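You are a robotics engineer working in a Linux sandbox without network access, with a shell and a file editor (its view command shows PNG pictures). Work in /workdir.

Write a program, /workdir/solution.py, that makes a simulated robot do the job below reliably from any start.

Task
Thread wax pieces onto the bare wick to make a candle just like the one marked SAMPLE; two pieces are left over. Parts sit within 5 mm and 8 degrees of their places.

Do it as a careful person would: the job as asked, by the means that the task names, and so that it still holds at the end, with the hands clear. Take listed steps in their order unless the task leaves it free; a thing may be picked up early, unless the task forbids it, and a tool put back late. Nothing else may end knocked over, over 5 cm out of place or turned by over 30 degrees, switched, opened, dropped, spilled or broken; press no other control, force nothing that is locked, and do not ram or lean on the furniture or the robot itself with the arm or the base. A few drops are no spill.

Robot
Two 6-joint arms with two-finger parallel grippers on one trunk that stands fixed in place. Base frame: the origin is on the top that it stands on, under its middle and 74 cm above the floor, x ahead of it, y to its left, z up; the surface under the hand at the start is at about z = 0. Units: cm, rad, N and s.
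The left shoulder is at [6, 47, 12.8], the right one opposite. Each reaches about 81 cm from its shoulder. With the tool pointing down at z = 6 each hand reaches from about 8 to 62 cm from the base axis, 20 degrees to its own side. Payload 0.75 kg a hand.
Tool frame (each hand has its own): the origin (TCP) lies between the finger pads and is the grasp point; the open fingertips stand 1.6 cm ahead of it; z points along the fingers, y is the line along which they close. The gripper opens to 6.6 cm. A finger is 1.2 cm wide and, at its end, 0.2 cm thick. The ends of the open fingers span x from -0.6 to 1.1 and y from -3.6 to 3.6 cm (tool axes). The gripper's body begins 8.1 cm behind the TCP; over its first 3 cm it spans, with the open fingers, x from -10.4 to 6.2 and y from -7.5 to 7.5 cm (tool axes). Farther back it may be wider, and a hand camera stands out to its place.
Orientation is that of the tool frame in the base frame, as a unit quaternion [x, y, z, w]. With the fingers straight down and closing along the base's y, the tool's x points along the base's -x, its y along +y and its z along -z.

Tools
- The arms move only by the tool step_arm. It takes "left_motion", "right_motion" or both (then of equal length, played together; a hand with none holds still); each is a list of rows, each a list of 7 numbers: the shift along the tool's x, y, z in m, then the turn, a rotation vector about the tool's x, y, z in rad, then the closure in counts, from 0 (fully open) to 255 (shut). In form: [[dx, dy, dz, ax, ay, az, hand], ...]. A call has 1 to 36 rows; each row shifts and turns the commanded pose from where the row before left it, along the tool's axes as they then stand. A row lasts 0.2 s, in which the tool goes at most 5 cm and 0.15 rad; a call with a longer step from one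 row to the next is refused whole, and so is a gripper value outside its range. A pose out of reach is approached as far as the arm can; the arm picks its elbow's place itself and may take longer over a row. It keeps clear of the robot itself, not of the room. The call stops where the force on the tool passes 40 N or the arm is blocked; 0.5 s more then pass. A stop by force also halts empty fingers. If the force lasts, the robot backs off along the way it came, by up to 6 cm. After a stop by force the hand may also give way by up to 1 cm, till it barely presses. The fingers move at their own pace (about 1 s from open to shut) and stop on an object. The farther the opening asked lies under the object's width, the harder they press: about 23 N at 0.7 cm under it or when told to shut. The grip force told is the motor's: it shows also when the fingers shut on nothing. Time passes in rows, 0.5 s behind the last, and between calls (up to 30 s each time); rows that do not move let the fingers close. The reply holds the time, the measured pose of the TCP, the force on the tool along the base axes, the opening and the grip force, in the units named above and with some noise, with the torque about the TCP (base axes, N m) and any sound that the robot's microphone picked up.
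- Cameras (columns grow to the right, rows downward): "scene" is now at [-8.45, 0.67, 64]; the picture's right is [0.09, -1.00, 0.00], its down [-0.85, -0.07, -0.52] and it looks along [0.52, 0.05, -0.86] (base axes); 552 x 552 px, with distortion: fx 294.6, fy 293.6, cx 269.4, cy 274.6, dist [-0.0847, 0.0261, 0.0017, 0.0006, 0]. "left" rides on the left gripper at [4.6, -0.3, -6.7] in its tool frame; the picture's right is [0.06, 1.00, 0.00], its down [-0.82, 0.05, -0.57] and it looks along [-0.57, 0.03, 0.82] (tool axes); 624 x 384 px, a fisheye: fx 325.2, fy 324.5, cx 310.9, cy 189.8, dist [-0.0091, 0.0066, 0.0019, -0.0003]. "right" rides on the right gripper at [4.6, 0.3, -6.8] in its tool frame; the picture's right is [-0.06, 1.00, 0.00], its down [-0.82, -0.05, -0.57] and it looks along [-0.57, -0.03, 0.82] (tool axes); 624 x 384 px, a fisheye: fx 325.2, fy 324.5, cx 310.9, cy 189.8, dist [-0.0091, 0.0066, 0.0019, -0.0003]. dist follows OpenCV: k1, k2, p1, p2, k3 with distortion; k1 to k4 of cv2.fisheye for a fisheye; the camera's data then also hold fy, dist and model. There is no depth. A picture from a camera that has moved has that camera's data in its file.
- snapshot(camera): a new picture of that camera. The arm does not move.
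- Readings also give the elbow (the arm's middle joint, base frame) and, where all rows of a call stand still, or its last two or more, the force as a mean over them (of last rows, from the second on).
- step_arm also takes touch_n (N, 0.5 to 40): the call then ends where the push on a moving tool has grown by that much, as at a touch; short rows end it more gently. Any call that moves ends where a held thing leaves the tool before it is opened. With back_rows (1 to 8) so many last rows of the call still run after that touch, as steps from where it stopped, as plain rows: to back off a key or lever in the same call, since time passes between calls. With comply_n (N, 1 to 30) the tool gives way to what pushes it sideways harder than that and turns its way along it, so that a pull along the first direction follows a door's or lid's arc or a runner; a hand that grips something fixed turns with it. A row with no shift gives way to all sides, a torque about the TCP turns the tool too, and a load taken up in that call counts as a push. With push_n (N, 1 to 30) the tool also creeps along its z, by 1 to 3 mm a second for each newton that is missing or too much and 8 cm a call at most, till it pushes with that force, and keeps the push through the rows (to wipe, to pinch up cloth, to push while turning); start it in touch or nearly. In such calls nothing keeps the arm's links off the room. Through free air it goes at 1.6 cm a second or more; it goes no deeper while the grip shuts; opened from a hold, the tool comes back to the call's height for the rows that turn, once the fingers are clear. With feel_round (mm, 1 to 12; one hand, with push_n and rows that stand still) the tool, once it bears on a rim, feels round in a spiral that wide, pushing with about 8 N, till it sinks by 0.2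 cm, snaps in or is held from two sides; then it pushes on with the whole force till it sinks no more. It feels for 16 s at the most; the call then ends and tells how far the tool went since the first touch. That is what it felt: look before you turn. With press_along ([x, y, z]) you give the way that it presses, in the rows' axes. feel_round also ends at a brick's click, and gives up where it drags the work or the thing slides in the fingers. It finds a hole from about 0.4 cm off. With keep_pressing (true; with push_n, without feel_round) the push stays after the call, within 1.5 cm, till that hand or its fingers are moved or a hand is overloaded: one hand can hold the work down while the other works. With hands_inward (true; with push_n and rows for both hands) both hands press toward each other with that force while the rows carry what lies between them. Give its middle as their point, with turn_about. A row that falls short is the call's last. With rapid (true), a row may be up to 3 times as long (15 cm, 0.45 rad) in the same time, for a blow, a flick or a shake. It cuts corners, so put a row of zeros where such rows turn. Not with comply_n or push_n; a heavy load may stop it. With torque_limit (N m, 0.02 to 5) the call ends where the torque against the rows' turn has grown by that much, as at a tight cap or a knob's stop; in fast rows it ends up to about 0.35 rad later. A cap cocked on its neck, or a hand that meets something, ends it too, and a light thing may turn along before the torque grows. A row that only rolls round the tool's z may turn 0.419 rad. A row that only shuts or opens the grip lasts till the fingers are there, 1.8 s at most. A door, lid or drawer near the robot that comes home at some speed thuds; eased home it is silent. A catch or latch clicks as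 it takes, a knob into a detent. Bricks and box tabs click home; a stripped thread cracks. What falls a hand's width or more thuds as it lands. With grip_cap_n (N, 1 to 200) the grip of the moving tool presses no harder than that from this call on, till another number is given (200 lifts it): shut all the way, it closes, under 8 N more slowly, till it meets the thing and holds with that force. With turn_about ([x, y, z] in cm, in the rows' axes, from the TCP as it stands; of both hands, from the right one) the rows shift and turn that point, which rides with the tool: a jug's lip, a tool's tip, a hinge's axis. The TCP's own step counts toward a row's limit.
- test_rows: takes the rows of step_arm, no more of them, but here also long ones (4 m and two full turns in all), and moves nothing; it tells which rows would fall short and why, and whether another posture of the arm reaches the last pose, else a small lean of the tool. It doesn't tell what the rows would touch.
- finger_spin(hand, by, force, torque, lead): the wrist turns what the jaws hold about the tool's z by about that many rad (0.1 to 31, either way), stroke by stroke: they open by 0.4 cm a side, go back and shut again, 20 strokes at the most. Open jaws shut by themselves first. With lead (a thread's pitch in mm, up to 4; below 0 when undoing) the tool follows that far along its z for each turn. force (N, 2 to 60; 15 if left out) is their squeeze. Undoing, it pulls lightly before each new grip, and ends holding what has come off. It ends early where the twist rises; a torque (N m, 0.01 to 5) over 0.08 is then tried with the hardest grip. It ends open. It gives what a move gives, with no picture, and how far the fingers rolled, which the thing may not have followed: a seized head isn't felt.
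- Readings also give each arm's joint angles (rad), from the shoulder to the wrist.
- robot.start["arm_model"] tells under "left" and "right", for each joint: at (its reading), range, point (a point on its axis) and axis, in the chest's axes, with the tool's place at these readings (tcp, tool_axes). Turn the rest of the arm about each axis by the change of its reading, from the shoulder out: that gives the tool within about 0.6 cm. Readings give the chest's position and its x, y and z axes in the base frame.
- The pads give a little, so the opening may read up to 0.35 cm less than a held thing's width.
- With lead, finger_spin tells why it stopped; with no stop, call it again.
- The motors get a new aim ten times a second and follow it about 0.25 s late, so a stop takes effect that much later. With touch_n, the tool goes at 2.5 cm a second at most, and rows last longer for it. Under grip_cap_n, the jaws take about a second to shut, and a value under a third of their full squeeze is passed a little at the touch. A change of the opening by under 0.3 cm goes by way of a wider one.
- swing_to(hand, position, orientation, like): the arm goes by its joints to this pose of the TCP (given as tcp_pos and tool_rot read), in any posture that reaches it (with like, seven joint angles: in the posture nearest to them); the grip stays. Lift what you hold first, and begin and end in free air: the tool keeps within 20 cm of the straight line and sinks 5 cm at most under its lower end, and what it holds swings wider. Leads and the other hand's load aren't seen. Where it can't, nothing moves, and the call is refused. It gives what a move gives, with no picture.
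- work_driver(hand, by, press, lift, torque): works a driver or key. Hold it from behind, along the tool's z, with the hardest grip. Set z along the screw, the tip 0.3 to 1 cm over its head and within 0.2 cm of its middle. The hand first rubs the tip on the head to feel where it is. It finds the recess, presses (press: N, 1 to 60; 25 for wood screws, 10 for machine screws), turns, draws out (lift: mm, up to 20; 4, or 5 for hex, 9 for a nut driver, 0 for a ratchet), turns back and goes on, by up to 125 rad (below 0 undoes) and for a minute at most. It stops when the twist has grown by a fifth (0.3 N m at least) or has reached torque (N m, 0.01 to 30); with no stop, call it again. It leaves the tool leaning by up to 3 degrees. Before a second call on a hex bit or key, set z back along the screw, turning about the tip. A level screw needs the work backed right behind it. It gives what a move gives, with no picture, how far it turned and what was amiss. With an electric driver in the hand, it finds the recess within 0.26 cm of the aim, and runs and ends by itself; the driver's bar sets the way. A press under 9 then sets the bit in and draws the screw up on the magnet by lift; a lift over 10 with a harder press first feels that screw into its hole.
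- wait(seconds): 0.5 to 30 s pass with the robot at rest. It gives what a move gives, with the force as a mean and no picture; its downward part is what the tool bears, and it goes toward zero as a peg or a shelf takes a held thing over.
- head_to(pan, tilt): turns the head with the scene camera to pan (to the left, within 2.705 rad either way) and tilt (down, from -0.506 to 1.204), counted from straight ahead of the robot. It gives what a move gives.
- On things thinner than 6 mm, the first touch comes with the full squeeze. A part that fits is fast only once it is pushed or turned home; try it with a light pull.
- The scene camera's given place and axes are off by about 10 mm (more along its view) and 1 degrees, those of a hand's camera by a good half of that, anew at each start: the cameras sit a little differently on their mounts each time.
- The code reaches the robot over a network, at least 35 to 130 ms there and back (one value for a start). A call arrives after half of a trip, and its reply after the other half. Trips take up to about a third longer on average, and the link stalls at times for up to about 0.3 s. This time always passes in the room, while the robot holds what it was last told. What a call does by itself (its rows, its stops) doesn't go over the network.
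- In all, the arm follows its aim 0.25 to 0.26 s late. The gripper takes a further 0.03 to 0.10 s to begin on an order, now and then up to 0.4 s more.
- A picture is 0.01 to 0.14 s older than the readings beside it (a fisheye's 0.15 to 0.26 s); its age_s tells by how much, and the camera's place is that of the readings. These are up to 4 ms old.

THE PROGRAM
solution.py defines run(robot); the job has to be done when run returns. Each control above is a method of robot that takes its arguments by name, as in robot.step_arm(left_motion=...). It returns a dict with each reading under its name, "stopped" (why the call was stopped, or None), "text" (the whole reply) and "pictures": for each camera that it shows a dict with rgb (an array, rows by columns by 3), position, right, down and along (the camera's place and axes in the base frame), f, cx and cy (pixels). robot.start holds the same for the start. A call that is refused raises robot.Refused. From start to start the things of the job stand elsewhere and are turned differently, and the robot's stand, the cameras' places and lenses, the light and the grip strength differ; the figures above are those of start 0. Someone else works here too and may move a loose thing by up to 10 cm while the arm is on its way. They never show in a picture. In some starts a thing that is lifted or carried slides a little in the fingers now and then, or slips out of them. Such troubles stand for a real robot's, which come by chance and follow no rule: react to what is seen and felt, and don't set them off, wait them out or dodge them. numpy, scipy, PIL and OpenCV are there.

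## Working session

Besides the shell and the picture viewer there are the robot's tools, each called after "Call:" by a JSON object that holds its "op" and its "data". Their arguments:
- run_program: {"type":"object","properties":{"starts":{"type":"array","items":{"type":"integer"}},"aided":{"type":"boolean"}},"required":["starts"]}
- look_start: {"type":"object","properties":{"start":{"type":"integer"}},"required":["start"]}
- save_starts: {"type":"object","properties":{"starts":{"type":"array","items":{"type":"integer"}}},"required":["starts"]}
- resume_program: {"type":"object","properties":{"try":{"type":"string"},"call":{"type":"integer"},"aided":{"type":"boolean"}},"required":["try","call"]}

Start 0 reads:
clock: 0.0
left_tcp_pos: [36.95, 19.5, 21.52]
left_tool_rot: [0.002, 1.0, 0.007, -0.008]
left_wrist_force: [-0.2, 1.2, 0.5]
left_moment: [-0.02, -0.04, 0.02]
left_width: 6.6
left_grip_force: 0.1
left_joint angles: [0.726, 0.201, 0.0, 1.354, 0.0, 1.607, 0.721]
left_elbow: [14.65, 39.24, 41.05]
right_tcp_pos: [32.47, -13.69, 26.2]
right_tool_rot: [-0.004, 1.0, -0.008, -0.005]
right_wrist_force: [-0.5, -0.3, 0.8]
right_moment: [0.0, 0.0, 0.02]
right_width: 6.58
right_grip_force: 0.1
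right_joint angles: [0.901, 0.262, 0.0, 1.11, 0.0, 1.789, 0.892]
right_elbow: [14.33, -36.24, 40.57]
chest position: [0.0, 0.0, 12.79]
chest axes: [[1.0, -0.0002, 0.0], [0.0002, 1.0, 0.0], [0.0, 0.0, 1.0]]
head pan, tilt: [0.087, 1.026]
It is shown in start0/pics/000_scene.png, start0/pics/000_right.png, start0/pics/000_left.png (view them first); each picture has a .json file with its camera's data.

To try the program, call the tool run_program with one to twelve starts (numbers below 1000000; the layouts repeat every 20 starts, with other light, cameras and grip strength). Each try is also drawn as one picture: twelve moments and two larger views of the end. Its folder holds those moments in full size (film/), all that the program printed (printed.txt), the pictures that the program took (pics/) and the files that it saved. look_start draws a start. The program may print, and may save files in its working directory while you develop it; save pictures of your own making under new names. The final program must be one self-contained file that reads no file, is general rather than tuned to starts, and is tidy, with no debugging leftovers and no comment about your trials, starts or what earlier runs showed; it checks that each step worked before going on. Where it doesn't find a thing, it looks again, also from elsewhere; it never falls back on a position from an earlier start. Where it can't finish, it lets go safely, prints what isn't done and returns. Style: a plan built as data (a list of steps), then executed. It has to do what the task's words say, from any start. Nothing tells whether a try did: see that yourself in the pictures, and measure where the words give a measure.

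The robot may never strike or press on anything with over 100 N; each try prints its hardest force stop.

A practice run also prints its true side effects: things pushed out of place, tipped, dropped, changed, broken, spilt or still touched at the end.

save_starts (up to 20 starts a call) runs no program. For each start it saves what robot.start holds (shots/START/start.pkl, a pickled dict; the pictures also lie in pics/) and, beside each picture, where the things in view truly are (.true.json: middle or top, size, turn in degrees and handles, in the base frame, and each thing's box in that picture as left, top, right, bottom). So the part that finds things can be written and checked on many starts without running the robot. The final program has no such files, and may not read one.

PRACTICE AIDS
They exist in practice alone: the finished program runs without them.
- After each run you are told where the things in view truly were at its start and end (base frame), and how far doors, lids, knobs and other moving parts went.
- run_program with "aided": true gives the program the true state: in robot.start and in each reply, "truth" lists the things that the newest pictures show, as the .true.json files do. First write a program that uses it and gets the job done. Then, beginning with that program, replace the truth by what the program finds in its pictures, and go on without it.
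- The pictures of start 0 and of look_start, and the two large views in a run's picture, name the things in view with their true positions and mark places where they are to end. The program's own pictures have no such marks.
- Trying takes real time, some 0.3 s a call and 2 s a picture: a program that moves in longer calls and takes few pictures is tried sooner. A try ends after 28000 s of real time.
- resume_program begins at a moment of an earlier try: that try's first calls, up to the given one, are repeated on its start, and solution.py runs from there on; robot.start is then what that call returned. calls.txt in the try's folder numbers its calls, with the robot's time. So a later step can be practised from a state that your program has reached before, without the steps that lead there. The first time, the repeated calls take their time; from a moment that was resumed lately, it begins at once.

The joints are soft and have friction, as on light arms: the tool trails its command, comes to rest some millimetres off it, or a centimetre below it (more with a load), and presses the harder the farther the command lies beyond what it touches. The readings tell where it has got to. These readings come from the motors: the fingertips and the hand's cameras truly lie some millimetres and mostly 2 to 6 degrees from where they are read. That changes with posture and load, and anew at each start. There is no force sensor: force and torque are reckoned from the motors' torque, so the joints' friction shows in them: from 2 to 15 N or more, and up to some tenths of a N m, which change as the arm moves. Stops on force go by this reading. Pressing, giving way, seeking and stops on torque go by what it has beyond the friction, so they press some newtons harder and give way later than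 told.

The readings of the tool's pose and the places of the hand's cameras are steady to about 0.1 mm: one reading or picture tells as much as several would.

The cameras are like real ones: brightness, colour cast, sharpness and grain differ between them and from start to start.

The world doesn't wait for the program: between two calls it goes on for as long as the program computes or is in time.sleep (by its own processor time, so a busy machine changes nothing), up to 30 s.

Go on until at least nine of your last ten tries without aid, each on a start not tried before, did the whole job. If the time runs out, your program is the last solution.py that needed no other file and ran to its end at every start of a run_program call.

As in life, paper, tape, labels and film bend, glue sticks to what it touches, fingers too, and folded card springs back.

```bash
cd /workdir; ls -laR . | head -50; nproc; python3 -c "import cv2, numpy, scipy; print(cv2.__version__, numpy.__version__, scipy.__version__)"; cat start0/pics/*.json
```

```text
.:
total 16
drwxr-xr-x  4 agent agent 4096 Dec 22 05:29 .
drwxr-xr-x 22 root  root  4096 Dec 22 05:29 ..
drwxr-xr-x  2 agent agent 4096 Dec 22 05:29 pics
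drwxr-xr-x  3 agent agent 4096 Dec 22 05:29 start0

./pics:
total 8
drwxr-xr-x 2 agent agent 4096 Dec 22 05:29 .
drwxr-xr-x 4 agent agent 4096 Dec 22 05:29 ..

./start0:
total 12
drwxr-xr-x 3 agent agent 4096 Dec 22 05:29 .
drwxr-xr-x 4 agent agent 4096 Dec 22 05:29 ..
drwxr-xr-x 2 agent agent 4096 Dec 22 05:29 pics

./start0/pics:
total 1024
drwxr-xr-x 2 agent agent   4096 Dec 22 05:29 .
drwxr-xr-x 3 agent agent   4096 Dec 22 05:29 ..
-rw-r--r-- 1 agent agent    271 Jan  1  1970 000_left.json
-rw-r--r-- 1 agent agent 283401 Jan  1  1970 000_left.png
-rw-r--r-- 1 agent agent    274 Jan  1  1970 000_right.json
-rw-r--r-- 1 agent agent 305952 Jan  1  1970 000_right.png
-rw-r--r-- 1 agent agent    271 Jan  1  1970 000_scene.json
-rw-r--r-- 1 agent agent 433572 Jan  1  1970 000_scene.png
2
4.12.0 2.3.5 1.16.1
{"position": [32.37, 19.13, 28.31], "right": [-0.0556, 0.9984, 0.0137], "down": [0.8245, 0.0382, 0.5645], "along": [0.563, 0.0426, -0.8253], "f": 325.2, "cx": 310.9, "cy": 189.8, "fy": 324.5, "dist": [-0.0091, 0.0066, 0.0019, -0.0003], "model": "fisheye", "age_s": 0.222}{"position": [27.89, -13.25, 33.01], "right": [0.0528, 0.9984, -0.0167], "down": [0.8218, -0.034, 0.5688], "along": [0.5673, -0.0438, -0.8224], "f": 325.2, "cx": 310.9, "cy": 189.8, "fy": 324.5, "dist": [-0.0091, 0.0066, 0.0019, -0.0003], "model": "fisheye", "age_s": 0.228}{"position": [-8.45, 0.67, 64.0], "right": [0.0872, -0.9962, 0.0], "down": [-0.8525, -0.0746, -0.5174], "along": [0.5154, 0.0451, -0.8558], "f": 294.6, "cx": 269.4, "cy": 274.6, "fy": 293.6, "dist": [-0.0847, 0.0261, 0.0017, 0.0006, 0], "model": "radial", "age_s": 0.031}
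```

View /workdir/start0/pics/000_scene.png

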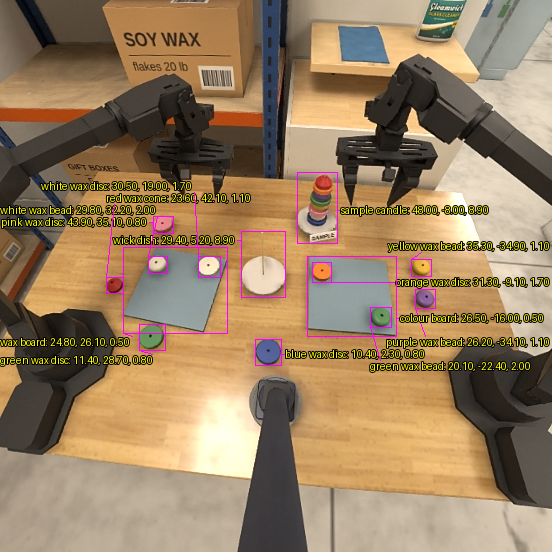

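View /workdir/start0/pics/000_right.png

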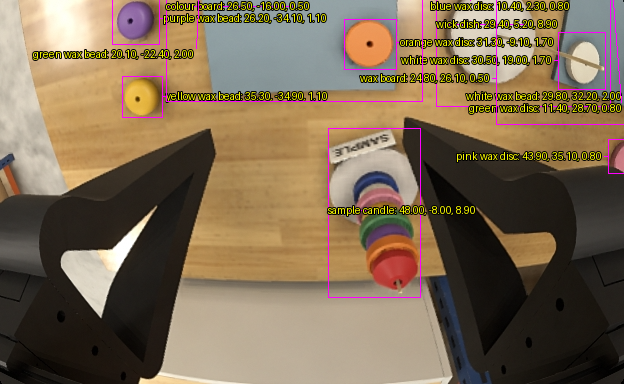

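View /workdir/start0/pics/000_left.png

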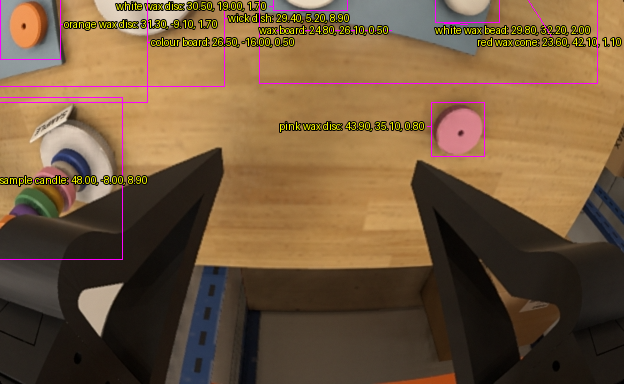

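Call:
{"op": "save_starts", "data": {"starts": [0,1,2,3,4,5,6,7,8,9,10,11,12,13,14,15,16,17,18,19]}}

```text
shots/0: start.pkl, pics/000_scene.true.json, pics/000_right.true.json, pics/000_left.true.json
shots/1: start.pkl, pics/000_scene.true.json, pics/000_right.true.json, pics/000_left.true.json
shots/2: start.pkl, pics/000_scene.true.json, pics/000_right.true.json, pics/000_left.true.json
shots/3: start.pkl, pics/000_scene.true.json, pics/000_right.true.json, pics/000_left.true.json
shots/4: start.pkl, pics/000_scene.true.json, pics/000_right.true.json, pics/000_left.true.json
shots/5: start.pkl, pics/000_scene.true.json, pics/000_right.true.json, pics/000_left.true.json
shots/6: start.pkl, pics/000_scene.true.json, pics/000_right.true.json, pics/000_left.true.json
shots/7: start.pkl, pics/000_scene.true.json, pics/000_right.true.json, pics/000_left.true.json
shots/8: start.pkl, pics/000_scene.true.json, pics/000_right.true.json, pics/000_left.true.json
shots/9: start.pkl, pics/000_scene.true.json, pics/000_right.true.json, pics/000_left.true.json
shots/10: start.pkl, pics/000_scene.true.json, pics/000_right.true.json, pics/000_left.true.json
shots/11: start.pkl, pics/000_scene.true.json, pics/000_right.true.json, pics/000_left.true.json
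shots/12: start.pkl, pics/000_scene.true.json, pics/000_right.true.json, pics/000_left.true.json
shots/13: start.pkl, pics/000_scene.true.json, pics/000_right.true.json, pics/000_left.true.json
shots/14: start.pkl, pics/000_scene.true.json, pics/000_right.true.json, pics/000_left.true.json
shots/15: start.pkl, pics/000_scene.true.json, pics/000_right.true.json, pics/000_left.true.json
shots/16: start.pkl, pics/000_scene.true.json, pics/000_right.true.json, pics/000_left.true.json
shots/17: start.pkl, pics/000_scene.true.json, pics/000_right.true.json, pics/000_left.true.json
shots/18: start.pkl, pics/000_scene.true.json, pics/000_right.true.json, pics/000_left.true.json
shots/19: start.pkl, pics/000_scene.true.json, pics/000_right.true.json, pics/000_left.true.json
```

```bash
cd /workdir; ls -R shots/0; cat shots/0/pics/000_scene.true.json; echo; python3 -c "
import pickle
s=pickle.load(open('shots/0/start.pkl','rb'))
for k,v in s.items():
    if k=='pictures':
        for c,p in v.items():
            print(c,{a:(b if a!='rgb' else b.shape) for a,b in p.items()})
    else: print(k,repr(v))
"
```

```text
shots/0:
pics
start.pkl

shots/0/pics:
000_left.json
000_left.png
000_left.true.json
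000_right.json
000_right.png
000_right.true.json
000_scene.json
000_scene.png
000_scene.true.json
{"time_s": 0.0, "things": [{"name": "wick dish", "centre": [29.4, 5.2, 8.9], "size": [11.0, 11.0, 17.9], "yaw": -70.0, "tilt": 0, "foot_top_z": [0.0, 17.9], "box": [241, 231, 285, 297]}, {"name": "blue wax disc", "centre": [10.4, 2.3, 0.8], "size": [5.4, 5.4, 1.5], "yaw": 93.0, "tilt": 0, "foot_top_z": [0.0, 1.5], "box": [255, 339, 281, 365]}, {"name": "white wax bead", "centre": [29.8, 32.2, 2.0], "size": [4.4, 4.4, 2.2], "yaw": -168.0, "tilt": 0, "foot_top_z": [0.9, 3.1], "box": [148, 256, 167, 273]}, {"name": "pink wax disc", "centre": [43.9, 35.1, 0.8], "size": [5.4, 5.4, 1.5], "yaw": -52.0, "tilt": 0, "foot_top_z": [0.0, 1.5], "box": [153, 216, 173, 233]}, {"name": "yellow wax bead", "centre": [35.3, -34.9, 1.1], "size": [4.4, 4.4, 2.2], "yaw": 77.0, "tilt": 0, "foot_top_z": [0.0, 2.2], "box": [411, 259, 431, 276]}, {"name": "green wax disc", "centre": [11.4, 28.7, 0.8], "size": [5.4, 5.4, 1.5], "yaw": 158.0, "tilt": 0, "foot_top_z": [0.0, 1.5], "box": [139, 324, 165, 350]}, {"name": "purple wax bead", "centre": [26.2, -34.1, 1.1], "size": [4.4, 4.4, 2.2], "yaw": -161.0, "tilt": 0, "foot_top_z": [0.0, 2.2], "box": [415, 289, 435, 308]}, {"name": "orange wax disc", "centre": [31.3, -9.1, 1.7], "size": [4.8, 4.8, 1.5], "yaw": 10.0, "tilt": 0, "foot_top_z": [0.9, 2.4], "box": [312, 262, 331, 282]}, {"name": "red wax cone", "centre": [23.6, 42.1, 1.1], "size": [4.0, 4.0, 2.2], "yaw": 152.0, "tilt": 0, "foot_top_z": [0.0, 2.2], "box": [106, 277, 123, 293]}, {"name": "white wax disc", "centre": [30.5, 19.0, 1.7], "size": [5.4, 5.4, 1.5], "yaw": -96.0, "tilt": 0, "foot_top_z": [0.9, 2.4], "box": [198, 256, 220, 277]}, {"name": "wax board", "centre": [24.8, 26.1, 0.5], "size":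 [20.0, 20.0, 0.9], "yaw": -96.0, "tilt": 0, "foot_top_z": [0.0, 0.9], "box": [123, 247, 227, 333]}, {"name": "colour board", "centre": [26.5, -16.0, 0.5], "size": [20.0, 20.0, 0.9], "yaw": -90.0, "tilt": 0, "foot_top_z": [0.0, 0.9], "box": [307, 256, 396, 336]}, {"name": "sample candle", "centre": [48.0, -8.0, 8.9], "size": [11.0, 11.9, 17.9], "yaw": -72.0, "tilt": 0, "foot_top_z": [0.0, 17.9], "box": [297, 172, 337, 243]}, {"name": "green wax bead", "centre": [20.1, -22.4, 2.0], "size": [4.4, 4.4, 2.2], "yaw": -90.0, "tilt": 0, "foot_top_z": [0.9, 3.1], "box": [370, 307, 391, 327]}]}
stopped None
text 'clock: 0.0\nleft_tcp_pos: [36.95, 19.5, 21.52]\nleft_tool_rot: [0.002, 1.0, 0.007, -0.008]\nleft_wrist_force: [-0.2, 1.2, 0.5]\nleft_moment: [-0.02, -0.04, 0.02]\nleft_width: 6.6\nleft_grip_force: 0.1\nleft_joint angles: [0.726, 0.201, 0.0, 1.354, 0.0, 1.607, 0.721]\nleft_elbow: [14.65, 39.24, 41.05]\nright_tcp_pos: [32.47, -13.69, 26.2]\nright_tool_rot: [-0.004, 1.0, -0.008, -0.005]\nright_wrist_force: [-0.5, -0.3, 0.8]\nright_moment: [0.0, 0.0, 0.02]\nright_width: 6.58\nright_grip_force: 0.1\nright_joint angles: [0.901, 0.262, 0.0, 1.11, 0.0, 1.789, 0.892]\nright_elbow: [14.33, -36.24, 40.57]\nchest position: [0.0, 0.0, 12.79]\nchest axes: [[1.0, -0.0002, 0.0], [0.0002, 1.0, 0.0], [0.0, 0.0, 1.0]]\nhead pan, tilt: [0.087, 1.026]'
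clock 0.0
left_tcp_pos [36.95, 19.5, 21.52]
left_tool_rot [0.002, 1.0, 0.007, -0.008]
left_wrist_force [-0.2, 1.2, 0.5]
left_moment [-0.02, -0.04, 0.02]
left_width 6.6
left_grip_force 0.1
left_joint angles [0.726, 0.201, 0.0, 1.354, 0.0, 1.607, 0.721]
left_elbow [14.65, 39.24, 41.05]
right_tcp_pos [32.47, -13.69, 26.2]
right_tool_rot [-0.004, 1.0, -0.008, -0.005]
right_wrist_force [-0.5, -0.3, 0.8]
right_moment [0.0, 0.0, 0.02]
right_width 6.58
right_grip_force 0.1
right_joint angles [0.901, 0.262, 0.0, 1.11, 0.0, 1.789, 0.892]
right_elbow [14.33, -36.24, 40.57]
chest position [0.0, 0.0, 12.79]
chest axes [[1.0, -0.0002, 0.0], [0.0002, 1.0, 0.0], [0.0, 0.0, 1.0]]
head pan, tilt [0.087, 1.026]
scene {'position': array([-8.45,  0.67, 64.  ]), 'right': array([ 0.0872, -0.9962,  0.    ]), 'down': array([-0.8525, -0.0746, -0.5174]), 'along': array([ 0.5154,  0.0451, -0.8558]), 'f': 294.6, 'cx': 269.4, 'cy': 274.6, 'fy': 293.6, 'dist': array([-0.0847,  0.0261,  0.0017,  0.0006,  0.    ]), 'model': 'radial', 'age_s': 0.031, 'rgb': (552, 552, 3)}
right {'position': array([ 27.89, -13.25,  33.01]), 'right': array([ 0.0528,  0.9984, -0.0167]), 'down': array([ 0.8218, -0.034 ,  0.5688]), 'along': array([ 0.5673, -0.0438, -0.8224]), 'f': 325.2, 'cx': 310.9, 'cy': 189.8, 'fy': 324.5, 'dist': array([-0.0091,  0.0066,  0.0019, -0.0003]), 'model': 'fisheye', 'age_s': 0.228, 'rgb': (384, 624, 3)}
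left {'position': array([32.37, 19.13, 28.31]), 'right': array([-0.0556,  0.9984,  0.0137]), 'down': array([0.8245, 0.0382, 0.5645]), 'along': array([ 0.563 ,  0.0426, -0.8253]), 'f': 325.2, 'cx': 310.9, 'cy': 189.8, 'fy': 324.5, 'dist': array([-0.0091,  0.0066,  0.0019, -0.0003]), 'model': 'fisheye', 'age_s': 0.222, 'rgb': (384, 624, 3)}
arm_model {'left': {'at': [0.72606, 0.20089, 0.0, 1.3542, 0.0007, 1.60797, 0.72117], 'range': [[-3.05433, 3.05433], [-1.81514, 1.22173], [0.0, 0.0], [0.03491, 3.10669], [-3.05433, 3.05433], [-1.8326, 2.19911], [-3.05433, 3.05433]], 'point': [[6.0, 47.0, -4.8], [6.0, 47.0, 0.0], [6.0, 47.0, 0.0], [14.84, 39.15, 28.21], [29.79, 25.87, 28.53], [37.27, 19.23, 28.68], [37.1, 19.38, 18.21]], 'axis': [[0.0, 0.0, -1.0], [0.664, 0.7477, 0.0], [0.0, 0.0, 0.0], [0.664, 0.7477, 0.0], [-0.7477, 0.6639, -0.0157], [0.664, 0.7477, -0.0007], [0.0165, -0.0137, 0.9998]], 'slides': [False, False, False, False, False, False, False], 'tcp': [36.95, 19.51, 8.71], 'tool_axes': [[-0.9999, 0.0041, 0.0157], [0.0043, 0.9999, 0.0136], [-0.0157, 0.0137, -0.9998]]}, 'right': {'at': [0.89972, 0.26197, 0.0, 1.10951, -0.00035, 1.78949, 0.89239], 'range': [[-3.05433, 3.05433], [-1.81514, 1.22173], [0.0, 0.0], [0.03491, 3.10669], [-3.05433, 3.05433], [-1.8326, 2.19911], [-3.05433, 3.05433]], 'point': [[6.0, -47.0, -4.8], [6.0, -47.0, 0.0], [6.0, -47.0, 0.0], [14.41, -36.41, 27.44], [26.6, -21.06, 31.4], [32.69, -13.38, 33.38], [32.57, -13.54, 22.9]], 'axis': [[0.0, 0.0, 1.0], [-0.7832, 0.6218, 0.0], [0.0, 0.0, 0.0], [-0.7832, 0.6218, 0.0], [0.6095, 0.7677, 0.198], [-0.7831, 0.6219, -0.0003], [-0.0118, -0.0153, -0.9998]], 'slides': [False, False, False, False, False, False, False], 'tcp': [32.47, -13.69, 13.41], 'tool_axes': [[-0.9999, -0.0064, 0.0111], [-0.0066, 0.9999, -0.0153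], [-0.011, -0.0153, -0.9998]]}}
```

```bash
cd /workdir; python3 -c "
import json
for i in range(20):
    t=json.load(open(f'shots/{i}/pics/000_scene.true.json'))
    print('---',i)
    for o in (t if isinstance(t,list) else t.get('things',t)):
        print({k:v for k,v in o.items() if k!='box'})
" | head -120
```

```text
--- 0
{'name': 'wick dish', 'centre': [29.4, 5.2, 8.9], 'size': [11.0, 11.0, 17.9], 'yaw': -70.0, 'tilt': 0, 'foot_top_z': [0.0, 17.9]}
{'name': 'blue wax disc', 'centre': [10.4, 2.3, 0.8], 'size': [5.4, 5.4, 1.5], 'yaw': 93.0, 'tilt': 0, 'foot_top_z': [0.0, 1.5]}
{'name': 'white wax bead', 'centre': [29.8, 32.2, 2.0], 'size': [4.4, 4.4, 2.2], 'yaw': -168.0, 'tilt': 0, 'foot_top_z': [0.9, 3.1]}
{'name': 'pink wax disc', 'centre': [43.9, 35.1, 0.8], 'size': [5.4, 5.4, 1.5], 'yaw': -52.0, 'tilt': 0, 'foot_top_z': [0.0, 1.5]}
{'name': 'yellow wax bead', 'centre': [35.3, -34.9, 1.1], 'size': [4.4, 4.4, 2.2], 'yaw': 77.0, 'tilt': 0, 'foot_top_z': [0.0, 2.2]}
{'name': 'green wax disc', 'centre': [11.4, 28.7, 0.8], 'size': [5.4, 5.4, 1.5], 'yaw': 158.0, 'tilt': 0, 'foot_top_z': [0.0, 1.5]}
{'name': 'purple wax bead', 'centre': [26.2, -34.1, 1.1], 'size': [4.4, 4.4, 2.2], 'yaw': -161.0, 'tilt': 0, 'foot_top_z': [0.0, 2.2]}
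{'name': 'orange wax disc', 'centre': [31.3, -9.1, 1.7], 'size': [4.8, 4.8, 1.5], 'yaw': 10.0, 'tilt': 0, 'foot_top_z': [0.9, 2.4]}
{'name': 'red wax cone', 'centre': [23.6, 42.1, 1.1], 'size': [4.0, 4.0, 2.2], 'yaw': 152.0, 'tilt': 0, 'foot_top_z': [0.0, 2.2]}
{'name': 'white wax disc', 'centre': [30.5, 19.0, 1.7], 'size': [5.4, 5.4, 1.5], 'yaw': -96.0, 'tilt': 0, 'foot_top_z': [0.9, 2.4]}
{'name': 'wax board', 'centre': [24.8, 26.1, 0.5], 'size': [20.0, 20.0, 0.9], 'yaw': -96.0, 'tilt': 0, 'foot_top_z': [0.0, 0.9]}
{'name': 'colour board', 'centre': [26.5, -16.0, 0.5], 'size': [20.0, 20.0, 0.9], 'yaw': -90.0, 'tilt': 0, 'foot_top_z': [0.0, 0.9]}
{'name': 'sample candle', 'centre': [48.0, -8.0, 8.9], 'size': [11.0, 11.9, 17.9], 'yaw': -72.0, 'tilt': 0, 'foot_top_z': [0.0, 17.9]}
{'name': 'green wax bead', 'centre': [20.1, -22.4, 2.0], 'size': [4.4, 4.4, 2.2], 'yaw': -90.0, 'tilt': 0, 'foot_top_z': [0.9, 3.1]}
--- 1
{'name': 'wick dish', 'centre': [27.5, -7.7, 8.9], 'size': [11.0, 11.0, 17.9], 'yaw': -2.0, 'tilt': 0, 'foot_top_z': [0.0, 17.9]}
{'name': 'blue wax disc', 'centre': [27.5, -23.7, 1.7], 'size': [5.4, 5.4, 1.5], 'yaw': 66.0, 'tilt': 0, 'foot_top_z': [0.9, 2.4]}
{'name': 'white wax bead', 'centre': [8.0, -4.3, 1.1], 'size': [4.4, 4.4, 2.2], 'yaw': 2.0, 'tilt': 0, 'foot_top_z': [0.0, 2.2]}
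{'name': 'pink wax disc', 'centre': [39.5, 10.1, 0.8], 'size': [5.4, 5.4, 1.5], 'yaw': 177.0, 'tilt': 0, 'foot_top_z': [0.0, 1.5]}
{'name': 'yellow wax bead', 'centre': [3.0, -18.0, 1.1], 'size': [4.4, 4.4, 2.2], 'yaw': 78.0, 'tilt': 0, 'foot_top_z': [0.0, 2.2]}
{'name': 'green wax disc', 'centre': [23.7, 36.6, 0.8], 'size': [5.4, 5.4, 1.5], 'yaw': 163.0, 'tilt': 0, 'foot_top_z': [0.0, 1.5]}
{'name': 'purple wax bead', 'centre': [15.1, -20.3, 2.0], 'size': [4.4, 4.4, 2.2], 'yaw': 154.0, 'tilt': 0, 'foot_top_z': [0.9, 3.1]}
{'name': 'orange wax disc', 'centre': [40.3, -36.0, 0.8], 'size': [4.8, 4.8, 1.5], 'yaw': 55.0, 'tilt': 0, 'foot_top_z': [0.0, 1.5]}
{'name': 'red wax cone', 'centre': [18.2, 21.5, 2.0], 'size': [4.0, 4.0, 2.2], 'yaw': -165.0, 'tilt': 0, 'foot_top_z': [0.9, 3.1]}
{'name': 'white wax disc', 'centre': [28.5, 9.6, 1.7], 'size': [5.4, 5.4, 1.5], 'yaw': -87.0, 'tilt': 0, 'foot_top_z': [0.9, 2.4]}
{'name': 'sample candle', 'centre': [43.0, -13.4, 8.9], 'size': [11.0, 11.9, 17.9], 'yaw': -118.0, 'tilt': 0, 'foot_top_z': [0.0, 17.9]}
{'name': 'wax board', 'centre': [21.8, 15.7, 0.5], 'size': [20.0, 20.0, 0.9], 'yaw': -87.0, 'tilt': 0, 'foot_top_z': [0.0, 0.9]}
{'name': 'colour board', 'centre': [21.5, -26.0, 0.5], 'size': [20.0, 20.0, 0.9], 'yaw': -90.0, 'tilt': 0, 'foot_top_z': [0.0, 0.9]}
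{'name': 'green wax bead', 'centre': [15.1, -32.4, 2.0], 'size': [4.4, 4.4, 2.2], 'yaw': -90.0, 'tilt': 0, 'foot_top_z': [0.9, 3.1]}
--- 2
{'name': 'wick dish', 'centre': [17.8, -3.1, 8.9], 'size': [11.0, 11.0, 17.9], 'yaw': -178.0, 'tilt': 0, 'foot_top_z': [0.0, 17.9]}
{'name': 'blue wax disc', 'centre': [20.6, -36.6, 1.4], 'size': [5.4, 5.4, 1.5], 'yaw': -76.0, 'tilt': 16, 'foot_top_z': [-0.2, 3.0]}
{'name': 'white wax bead', 'centre': [18.8, 10.0, 2.0], 'size': [4.4, 4.4, 2.2], 'yaw': -168.0, 'tilt': 0, 'foot_top_z': [0.9, 3.1]}
{'name': 'pink wax disc', 'centre': [44.9, 25.6, 0.8], 'size': [5.4, 5.4, 1.5], 'yaw': 124.0, 'tilt': 0, 'foot_top_z': [0.0, 1.5]}
{'name': 'yellow wax bead', 'centre': [30.9, -2.8, 1.1], 'size': [4.4, 4.4, 2.2], 'yaw': -98.0, 'tilt': 0, 'foot_top_z': [0.0, 2.2]}
{'name': 'green wax disc', 'centre': [-0.5, 27.4, 0.8], 'size': [5.4, 5.4, 1.5], 'yaw': -122.0, 'tilt': 0, 'foot_top_z': [0.0, 1.5]}
{'name': 'purple wax bead', 'centre': [43.1, -35.1, 1.1], 'size': [4.4, 4.4, 2.2], 'yaw': 48.0, 'tilt': 0, 'foot_top_z': [0.0, 2.2]}
{'name': 'orange wax disc', 'centre': [13.1, -23.3, 1.7], 'size': [4.8, 4.8, 1.5], 'yaw': -102.0, 'tilt': 0, 'foot_top_z': [0.9, 2.4]}
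{'name': 'red wax cone', 'centre': [18.0, 18.6, 2.0], 'size': [4.0, 4.0, 2.2], 'yaw': -88.0, 'tilt': 0, 'foot_top_z': [0.9, 3.1]}
{'name': 'sample candle', 'centre': [45.8, -21.1, 8.9], 'size': [11.0, 11.9, 17.9], 'yaw': -86.0, 'tilt': 0, 'foot_top_z': [0.0, 17.9]}
{'name': 'white wax disc', 'centre': [27.4, 9.8, 1.7], 'size': [5.4, 5.4, 1.5], 'yaw': -84.0, 'tilt': 0, 'foot_top_z': [0.9, 2.4]}
{'name': 'colour board', 'centre': [19.2, -25.8, 0.5], 'size': [20.0, 20.0, 0.9], 'yaw': -87.0, 'tilt': 0, 'foot_top_z': [0.0, 0.9]}
{'name': 'wax board', 'centre': [20.3, 15.5, 0.5], 'size': [20.0, 20.0, 0.9], 'yaw': -84.0, 'tilt': 0, 'foot_top_z': [0.0, 0.9]}
{'name': 'green wax bead', 'centre': [13.2, -32.5, 2.0], 'size': [4.4, 4.4, 2.2], 'yaw': -87.0, 'tilt': 0, 'foot_top_z': [0.9, 3.1]}
--- 3
{'name': 'wick dish', 'centre': [31.1, -6.1, 8.9], 'size': [11.0, 11.0, 17.9], 'yaw': 57.0, 'tilt': 0, 'foot_top_z': [0.0, 17.9]}
{'name': 'blue wax disc', 'centre': [9.7, -24.8, 0.8], 'size': [5.4, 5.4, 1.5], 'yaw': 54.0, 'tilt': 0, 'foot_top_z': [0.0, 1.5]}
{'name': 'white wax bead', 'centre': [44.0, -2.3, 1.1], 'size': [4.4, 4.4, 2.2], 'yaw': -120.0, 'tilt': 0, 'foot_top_z': [0.0, 2.2]}
{'name': 'pink wax disc', 'centre': [48.0, 18.5, 0.8], 'size': [5.4, 5.4, 1.5], 'yaw': 122.0, 'tilt': 0, 'foot_top_z': [0.0, 1.5]}
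{'name': 'yellow wax bead', 'centre': [17.9, -7.7, 1.1], 'size': [4.4, 4.4, 2.2], 'yaw': -97.0, 'tilt': 0, 'foot_top_z': [0.0, 2.2]}
{'name': 'green wax disc', 'centre': [5.6, 21.2, 0.8], 'size': [5.4, 5.4, 1.5], 'yaw': 39.0, 'tilt': 0, 'foot_top_z': [0.0, 1.5]}
{'name': 'purple wax bead', 'centre': [28.3, -19.2, 2.0], 'size': [4.4, 4.4, 2.2], 'yaw': 154.0, 'tilt': 0, 'foot_top_z': [0.9, 3.1]}
{'name': 'orange wax disc', 'centre': [9.2, 1.5, 0.8], 'size': [4.8, 4.8, 1.5], 'yaw': 79.0, 'tilt': 0, 'foot_top_z': [0.0, 1.5]}
{'name': 'red wax cone', 'centre': [5.2, 30.0, 1.1], 'size': [4.0, 4.0, 2.2], 'yaw': 180.0, 'tilt': 0, 'foot_top_z': [0.0, 2.2]}
{'name': 'white wax disc', 'centre': [32.4, 8.9, 1.7], 'size': [5.4, 5.4, 1.5], 'yaw': -91.0, 'tilt': 0, 'foot_top_z': [0.9, 2.4]}
{'name': 'wax board', 'centre': [26.1, 15.4, 0.5], 'size': [20.0, 20.0, 0.9], 'yaw': -91.0, 'tilt': 0, 'foot_top_z': [0.0, 0.9]}
{'name': 'colour board', 'centre': [25.6, -26.6, 0.5], 'size': [20.0, 20.0, 0.9], 'yaw': -94.0, 'tilt': 0, 'foot_top_z': [0.0, 0.9]}
{'name': 'sample candle', 'centre': [49.8, -21.0, 8.9], 'size': [11.0, 11.9, 17.9], 'yaw': -106.0, 'tilt': 0, 'foot_top_z': [0.0, 17.9]}
{'name': 'green wax bead', 'centre': [18.7, -32.6, 2.0], 'size': [4.4, 4.4, 2.2], 'yaw': -94.0, 'tilt': 0, 'foot_top_z': [0.9, 3.1]}
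--- 4
{'name': 'wick dish', 'centre': [32.3, 1.0, 8.9], 'size': [11.0, 11.0, 17.9], 'yaw': -44.0, 'tilt': 0, 'foot_top_z': [0.0, 17.9]}
{'name': 'blue wax disc', 'centre': [49.3, 14.6, 0.8], 'size': [5.4, 5.4, 1.5], 'yaw': 162.0, 'tilt': 0, 'foot_top_z': [0.0, 1.5]}
{'name': 'white wax bead', 'centre': [34.9, -13.8, 2.0], 'size': [4.4, 4.4, 2.2], 'yaw': -37.0, 'tilt': 0, 'foot_top_z': [0.9, 3.1]}
{'name': 'pink wax disc', 'centre': [24.0, 16.3, 1.7], 'size': [5.4, 5.4, 1.5], 'yaw': 106.0, 'tilt': 0, 'foot_top_z': [0.9, 2.4]}
{'name': 'yellow wax bead', 'centre': [16.8, 4.8, 1.1], 'size': [4.4, 4.4, 2.2], 'yaw': -87.0, 'tilt': 0, 'foot_top_z': [0.0, 2.2]}
{'name': 'green wax disc', 'centre': [40.0, 32.0, 1.4], 'size': [5.4, 5.4, 1.5], 'yaw': 79.0, 'tilt': 16, 'foot_top_z': [-0.2, 3.0]}
{'name': 'purple wax bead', 'centre': [31.2, -24.3, 2.0], 'size': [4.4, 4.4, 2.2], 'yaw': 3.0, 'tilt': 0, 'foot_top_z': [0.9, 3.1]}
{'name': 'orange wax disc', 'centre': [46.1, -32.2, 0.8], 'size': [4.8, 4.8, 1.5], 'yaw': 68.0, 'tilt': 0, 'foot_top_z': [0.0, 1.5]}
{'name': 'red wax cone', 'centre': [13.9, 21.9, 1.1], 'size': [4.0, 4.0, 2.2], 'yaw': -1.0, 'tilt': 0, 'foot_top_z': [0.0, 2.2]}
{'name': 'colour board', 'centre': [30.8, -20.2, 0.5], 'size': [20.0, 20.0, 0.9], 'yaw': -88.0, 'tilt': 0, 'foot_top_z': [0.0, 0.9]}
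{'name': 'sample candle', 'centre': [54.6, -17.3, 8.9], 'size': [11.0, 11.9, 17.9], 'yaw': -122.0, 'tilt': 0, 'foot_top_z': [0.0, 17.9]}
{'name': 'green wax bead', 'centre': [24.7, -26.9, 2.0], 'size': [4.4, 4.4, 2.2], 'yaw': -88.0, 'tilt': 0, 'foot_top_z': [0.9, 3.1]}
{'name': 'white wax disc', 'centre': [37.9, 14.6, 1.7], 'size': [5.4, 5.4, 1.5], 'yaw': -90.0, 'tilt': 0, 'foot_top_z': [0.9, 2.4]}
{'name': 'wax board', 'centre': [31.5, 21.0, 0.5], 'size': [20.0, 20.0, 0.9], 'yaw': -90.0, 'tilt': 0, 'foot_top_z': [0.0, 0.9]}
--- 5
{'name': 'wick dish', 'centre': [24.1, 5.0, 8.9], 'size': [11.0, 11.0, 17.9], 'yaw': -87.0, 'tilt': 0, 'foot_top_z': [0.0, 17.9]}
{'name': 'blue wax disc', 'centre': [37.9, 3.9, 0.8], 'size': [5.4, 5.4, 1.5], 'yaw': -63.0, 'tilt': 0, 'foot_top_z': [0.0, 1.5]}
{'name': 'white wax bead', 'centre': [25.5, 17.2, 2.0], 'size': [4.4, 4.4, 2.2], 'yaw': -90.0, 'tilt': 0, 'foot_top_z': [0.9, 3.1]}
{'name': 'pink wax disc', 'centre': [26.0, 42.7, 0.8], 'size': [5.4, 5.4, 1.5], 'yaw': -46.0, 'tilt': 0, 'foot_top_z': [0.0, 1.5]}
{'name': 'yellow wax bead', 'centre': [15.2, -11.8, 1.6], 'size': [4.4, 4.4, 2.2], 'yaw': -53.0, 'tilt': 22, 'foot_top_z': [-0.6, 3.8]}
{'name': 'green wax disc', 'centre': [17.6, 24.3, 1.7], 'size': [5.4, 5.4, 1.5], 'yaw': -29.0, 'tilt': 0, 'foot_top_z': [0.9, 2.4]}
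{'name': 'purple wax bead', 'centre': [42.8, -24.6, 1.1], 'size': [4.4, 4.4, 2.2], 'yaw': 74.0, 'tilt': 0, 'foot_top_z': [0.0, 2.2]}
{'name': 'orange wax disc', 'centre': [22.0, -34.7, 0.8], 'size': [4.8, 4.8, 1.5], 'yaw': -38.0, 'tilt': 0, 'foot_top_z': [0.0, 1.5]}
{'name': 'red wax cone', 'centre': [42.7, 18.1, 1.1], 'size': [4.0, 4.0, 2.2], 'yaw': -2.0, 'tilt': 0, 'foot_top_z': [0.0, 2.2]}
{'name': 'white wax disc', 'centre': [32.9, 19.6, 1.7], 'size': [5.4, 5.4, 1.5], 'yaw': -90.0, 'tilt': 0, 'foot_top_z': [0.9, 2.4]}
{'name': 'colour board', 'centre': [26.5, -16.0, 0.5], 'size': [20.0, 20.0, 0.9], 'yaw': -90.0, 'tilt': 0, 'foot_top_z': [0.0, 0.9]}
{'name': 'wax board', 'centre': [26.5, 26.0, 0.5], 'size': [20.0, 20.0, 0.9], 'yaw': -90.0, 'tilt': 0, 'foot_top_z': [0.0, 0.9]}
{'name': 'green wax bead', 'centre': [20.1, -22.4, 2.0], 'size': [4.4, 4.4, 2.2], 'yaw': -90.0, 'tilt': 0, 'foot_top_z': [0.9, 3.1]}
{'name': 'sample candle', 'centre': [51.0, -0.2, 8.9], 'size': [11.0, 11.9, 17.9], 'yaw': -66.0, 'tilt': 0, 'foot_top_z': [0.0, 17.9]}
--- 6
{'name': 'wick dish', 'centre': [23.2, 0.0, 8.9], 'size': [11.0, 11.0, 17.9], 'yaw': -119.0, 'tilt': 0, 'foot_top_z': [0.0, 17.9]}
{'name': 'blue wax disc', 'centre': [36.4, 8.4, 0.8], 'size': [5.4, 5.4, 1.5], 'yaw': -75.0, 'tilt': 0, 'foot_top_z': [0.0, 1.5]}
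{'name': 'white wax bead', 'centre': [9.1, 4.8, 1.1], 'size': [4.4, 4.4, 2.2], 'yaw': 150.0, 'tilt': 0, 'foot_top_z': [0.0, 2.2]}
{'name': 'pink wax disc', 'centre': [29.9, 30.1, 1.7], 'size': [5.4, 5.4, 1.5], 'yaw': -38.0, 'tilt': 0, 'foot_top_z': [0.9, 2.4]}
{'name': 'yellow wax bead', 'centre': [26.2, -36.9, 1.1], 'size': [4.4, 4.4, 2.2], 'yaw': -174.0, 'tilt': 0, 'foot_top_z': [0.0, 2.2]}
{'name': 'green wax disc', 'centre': [3.8, 25.8, 0.8], 'size': [5.4, 5.4, 1.5], 'yaw': -131.0, 'tilt': 0, 'foot_top_z': [0.0, 1.5]}
{'name': 'purple wax bead', 'centre': [30.6, -26.9, 2.0], 'size': [4.4, 4.4, 2.2], 'yaw': -175.0, 'tilt': 0, 'foot_top_z': [0.9, 3.1]}
{'name': 'orange wax disc', 'centre': [6.9, -14.4, 0.8], 'size': [4.8, 4.8, 1.5], 'yaw': 166.0, 'tilt': 0, 'foot_top_z': [0.0, 1.5]}
{'name': 'red wax cone', 'centre': [12.2, -2.8, 1.1], 'size': [4.0, 4.0, 2.2], 'yaw': 2.0, 'tilt': 0, 'foot_top_z': [0.0, 2.2]}
{'name': 'sample candle', 'centre': [44.1, -18.6, 8.9], 'size': [11.0, 11.9, 17.9], 'yaw': -90.0, 'tilt': 0, 'foot_top_z': [0.0, 17.9]}
{'name': 'green wax bead', 'centre': [15.1, -27.4, 2.0], 'size': [4.4, 4.4, 2.2], 'yaw': -90.0, 'tilt': 0, 'foot_top_z': [0.9, 3.1]}
{'name': 'colour board', 'centre': [21.5, -21.0, 0.5], 'size': [20.0, 20.0, 0.9], 'yaw': -90.0, 'tilt': 0, 'foot_top_z': [0.0, 0.9]}
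{'name': 'wax board', 'centre': [21.5, 21.0, 0.5], 'size': [20.0, 20.0, 0.9], 'yaw': -90.0, 'tilt': 0, 'foot_top_z': [0.0, 0.9]}
{'name': 'white wax disc', 'centre': [27.9, 14.6, 1.7], 'size': [5.4, 5.4, 1.5], 'yaw': -90.0, 'tilt': 0, 'foot_top_z': [0.9, 2.4]}
--- 7
{'name': 'wick dish', 'centre': [27.5, 3.6, 8.9], 'size': [11.0, 11.0, 17.9], 'yaw': -92.0, 'tilt': 0, 'foot_top_z': [0.0, 17.9]}
{'name': 'blue wax disc', 'centre': [10.6, -5.5, 0.8], 'size': [5.4, 5.4, 1.5], 'yaw': -104.0, 'tilt': 0, 'foot_top_z': [0.0, 1.5]}
{'name': 'white wax bead', 'centre': [9.3, 25.5, 1.1], 'size': [4.4, 4.4, 2.2], 'yaw': -168.0, 'tilt': 0, 'foot_top_z': [0.0, 2.2]}
{'name': 'pink wax disc', 'centre': [36.6, 31.0, 1.7], 'size': [5.4, 5.4, 1.5], 'yaw': -175.0, 'tilt': 0, 'foot_top_z': [0.9, 2.4]}
{'name': 'yellow wax bead', 'centre': [36.1, -14.7, 2.0], 'size': [4.4, 4.4, 2.2], 'yaw': 175.0, 'tilt': 0, 'foot_top_z': [0.9, 3.1]}
{'name': 'green wax disc', 'centre': [23.6, 34.6, 1.7], 'size': [5.4, 5.4, 1.5], 'yaw': 25.0, 'tilt': 0, 'foot_top_z': [0.9, 2.4]}
{'name': 'purple wax bead', 'centre': [27.7, -23.6, 2.0], 'size': [4.4, 4.4, 2.2], 'yaw': -105.0, 'tilt': 0, 'foot_top_z': [0.9, 3.1]}
{'name': 'orange wax disc', 'centre': [44.2, -20.3, 0.8], 'size': [4.8, 4.8, 1.5], 'yaw': -63.0, 'tilt': 0, 'foot_top_z': [0.0, 1.5]}
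{'name': 'red wax cone', 'centre': [11.9, 12.2, 1.1], 'size': [4.0, 4.0, 2.2], 'yaw': 153.0, 'tilt': 0, 'foot_top_z': [0.0, 2.2]}
{'name': 'colour board', 'centre': [26.5, -16.0, 0.5], 'size': [20.0, 20.0, 0.9], 'yaw': -90.0, 'tilt': 0, 'foot_top_z': [0.0, 0.9]}
{'name': 'white wax disc', 'centre': [34.5, 20.2, 1.7], 'size': [5.4, 5.4, 1.5], 'yaw': -86.0, 'tilt': 0, 'foot_top_z': [0.9, 2.4]}
{'name': 'green wax bead', 'centre': [20.1, -22.4, 2.0], 'size': [4.4, 4.4, 2.2], 'yaw': -90.0, 'tilt': 0, 'foot_top_z': [0.9, 3.1]}
{'name': 'wax board', 'centre': [27.6, 26.1, 0.5], 'size': [20.0, 20.0, 0.9], 'yaw': -86.0, 'tilt': 0, 'foot_top_z': [0.0, 0.9]}
{'name': 'sample candle', 'centre': [49.0, 0.4, 8.9], 'size': [11.0, 11.9, 17.9], 'yaw': -110.0, 'tilt': 0, 'foot_top_z': [0.0, 17.9]}Traceback (most recent call last):
  File "<string>", line 7, in <module>
    print({k:v for k,v in o.items() if k!='box'})
    ~~~~~^^^^^^^^^^^^^^^^^^^^^^^^^^^^^^^^^^^^^^^^
BrokenPipeError: [Errno 32] Broken pipe
```

```bash
cd /workdir; mkdir -p v; python3 -c "
import json,pickle,cv2,numpy as np
ims=[];cr=[]
for i in range(20):
    t=json.load(open(f'shots/{i}/pics/000_scene.true.json'))['things']
    s=pickle.load(open(f'shots/{i}/start.pkl','rb'))
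    im=s['pictures']['scene']['rgb'][:,:,::-1].copy()
    ims.append(im)
    d={o['name']:o for o in t}
    print(i,len(t),'dish',d['wick dish']['centre'][:2],'sample',d['sample candle']['centre'][:2],'L',s['left_tcp_pos'],'R',s['right_tcp_pos'],s['head pan, tilt'],s['pictures']['scene']['position'],[ (o['name'],o['tilt']) for o in t if o['tilt']])
    b=d['sample candle']['box']; cx=(b[0]+b[2])//2; cy=(b[1]+b[3])//2
    cr.append(cv2.resize(im[cy-45:cy+45,cx-30:cx+30],None,fx=5,fy=5,interpolation=cv2.INTER_CUBIC))
for k in range(0,20,6):
    L=ims[k:k+6]
    while len(L)<6: L.append(ims[0]*0)
    cv2.imwrite(f'v/m{k}.png',np.vstack([np.hstack(L[:3]),np.hstack(L[3:])]))
cv2.imwrite('v/samples0.png',np.vstack([np.hstack(cr[:5]),np.hstack(cr[5:10])]))
cv2.imwrite('v/samples1.png',np.vstack([np.hstack(cr[10:15]),np.hstack(cr[15:20])]))
"
```

```text
0 14 dish [29.4, 5.2] sample [48.0, -8.0] L [36.95, 19.5, 21.52] R [32.47, -13.69, 26.2] [0.087, 1.026] [-8.45  0.67 64.  ] []
1 14 dish [27.5, -7.7] sample [43.0, -13.4] L [34.89, 4.59, 21.28] R [28.42, -30.75, 32.8] [0.068, 1.091] [-8.95  0.47 63.52] []
2 14 dish [17.8, -3.1] sample [45.8, -21.1] L [28.07, 6.87, 27.23] R [35.85, -21.4, 21.58] [-0.014, 1.126] [-9.22 -0.09 63.29] [('blue wax disc', 16)]
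3 14 dish [31.1, -6.1] sample [49.8, -21.0] L [32.17, 14.63, 24.91] R [30.63, -17.62, 26.49] [0.122, 1.026] [-8.47  0.93 64.01] []
4 14 dish [32.3, 1.0] sample [54.6, -17.3] L [27.62, 8.35, 26.91] R [37.19, -18.76, 21.47] [-0.049, 0.974] [-8.04 -0.4  64.4 ] [('green wax disc', 16)]
5 14 dish [24.1, 5.0] sample [51.0, -0.2] L [35.57, 22.0, 21.45] R [31.97, -14.75, 21.4] [0.098, 1.192] [-9.81  0.61 62.86] [('yellow wax bead', 22)]
6 14 dish [23.2, 0.0] sample [44.1, -18.6] L [39.46, 46.83, 20.19] R [29.99, -29.15, 33.66] [-0.044, 1.133] [-9.28 -0.29 63.25] []
7 14 dish [27.5, 3.6] sample [49.0, 0.4] L [31.34, 16.45, 27.74] R [31.69, -15.44, 25.54] [0.136, 1.077] [-8.88  0.97 63.63] []
8 14 dish [28.7, 4.5] sample [49.9, -0.2] L [37.05, 19.32, 21.53] R [32.71, -13.04, 26.13] [0.162, 1.08] [-8.94  1.16 63.6 ] [('pink wax disc', 12), ('yellow wax bead', 29)]
9 14 dish [29.8, -1.4] sample [56.0, -15.0] L [34.63, 6.23, 21.28] R [29.46, -19.6, 27.15] [-0.124, 1.0] [-8.28 -0.96 64.21] [('orange wax disc', 16)]
10 14 dish [17.9, -2.6] sample [50.2, -18.9] L [34.39, 7.8, 21.4] R [34.76, -23.11, 23.99] [-0.014, 1.14] [-9.33 -0.09 63.19] [('yellow wax bead', 27)]
11 14 dish [27.1, 4.0] sample [50.1, -5.0] L [31.74, 15.47, 26.84] R [31.88, -14.93, 21.54] [0.079, 1.182] [-9.71  0.5  62.93] [('yellow wax bead', 27)]
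12 14 dish [24.2, 0.7] sample [43.7, -7.5] L [33.08, 12.26, 21.4] R [30.8, -17.14, 23.82] [0.127, 1.114] [-9.16  0.88 63.38] [('white wax bead', 30)]
13 13 dish [22.7, -4.6] sample [50.4, -16.5] L [39.6, 46.82, 26.22] R [30.42, -40.66, 26.84] [-0.045, 1.105] [-9.05 -0.31 63.43] [('pink wax disc', 15), ('green wax disc', 15), ('purple wax bead', 29)]
14 14 dish [29.4, -7.0] sample [48.8, -22.9] L [33.76, 10.34, 21.47] R [31.94, -14.93, 21.56] [-0.017, 1.093] [-8.95 -0.12 63.52] []
15 14 dish [28.0, 3.5] sample [51.0, -6.6] L [37.32, 18.68, 21.48] R [33.75, -9.61, 21.41] [0.129, 1.14] [-9.4   0.86 63.19] []
16 14 dish [34.6, 1.3] sample [52.1, -18.6] L [33.26, 11.68, 21.47] R [27.36, -9.0, 27.59] [-0.003, 1.038] [-8.520e+00 -3.000e-02  6.391e+01] [('blue wax disc', 15), ('white wax bead', 21)]
17 14 dish [33.3, -0.3] sample [53.9, -11.2] L [34.74, 5.81, 21.38] R [37.81, -23.38, 21.56] [-0.159, 1.094] [-9.05 -1.12 63.51] []
18 14 dish [33.0, -1.4] sample [55.8, -12.5] L [34.12, 8.66, 21.43] R [30.32, -18.2, 28.98] [0.012, 0.866] [-7.29  0.11 65.32] [('red wax cone', 16)]
19 14 dish [23.4, 2.2] sample [47.8, -12.9] L [32.15, 14.47, 21.48] R [32.22, -14.11, 21.48] [0.007, 1.157] [-9.480e+00  5.000e-02  6.309e+01] []
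```

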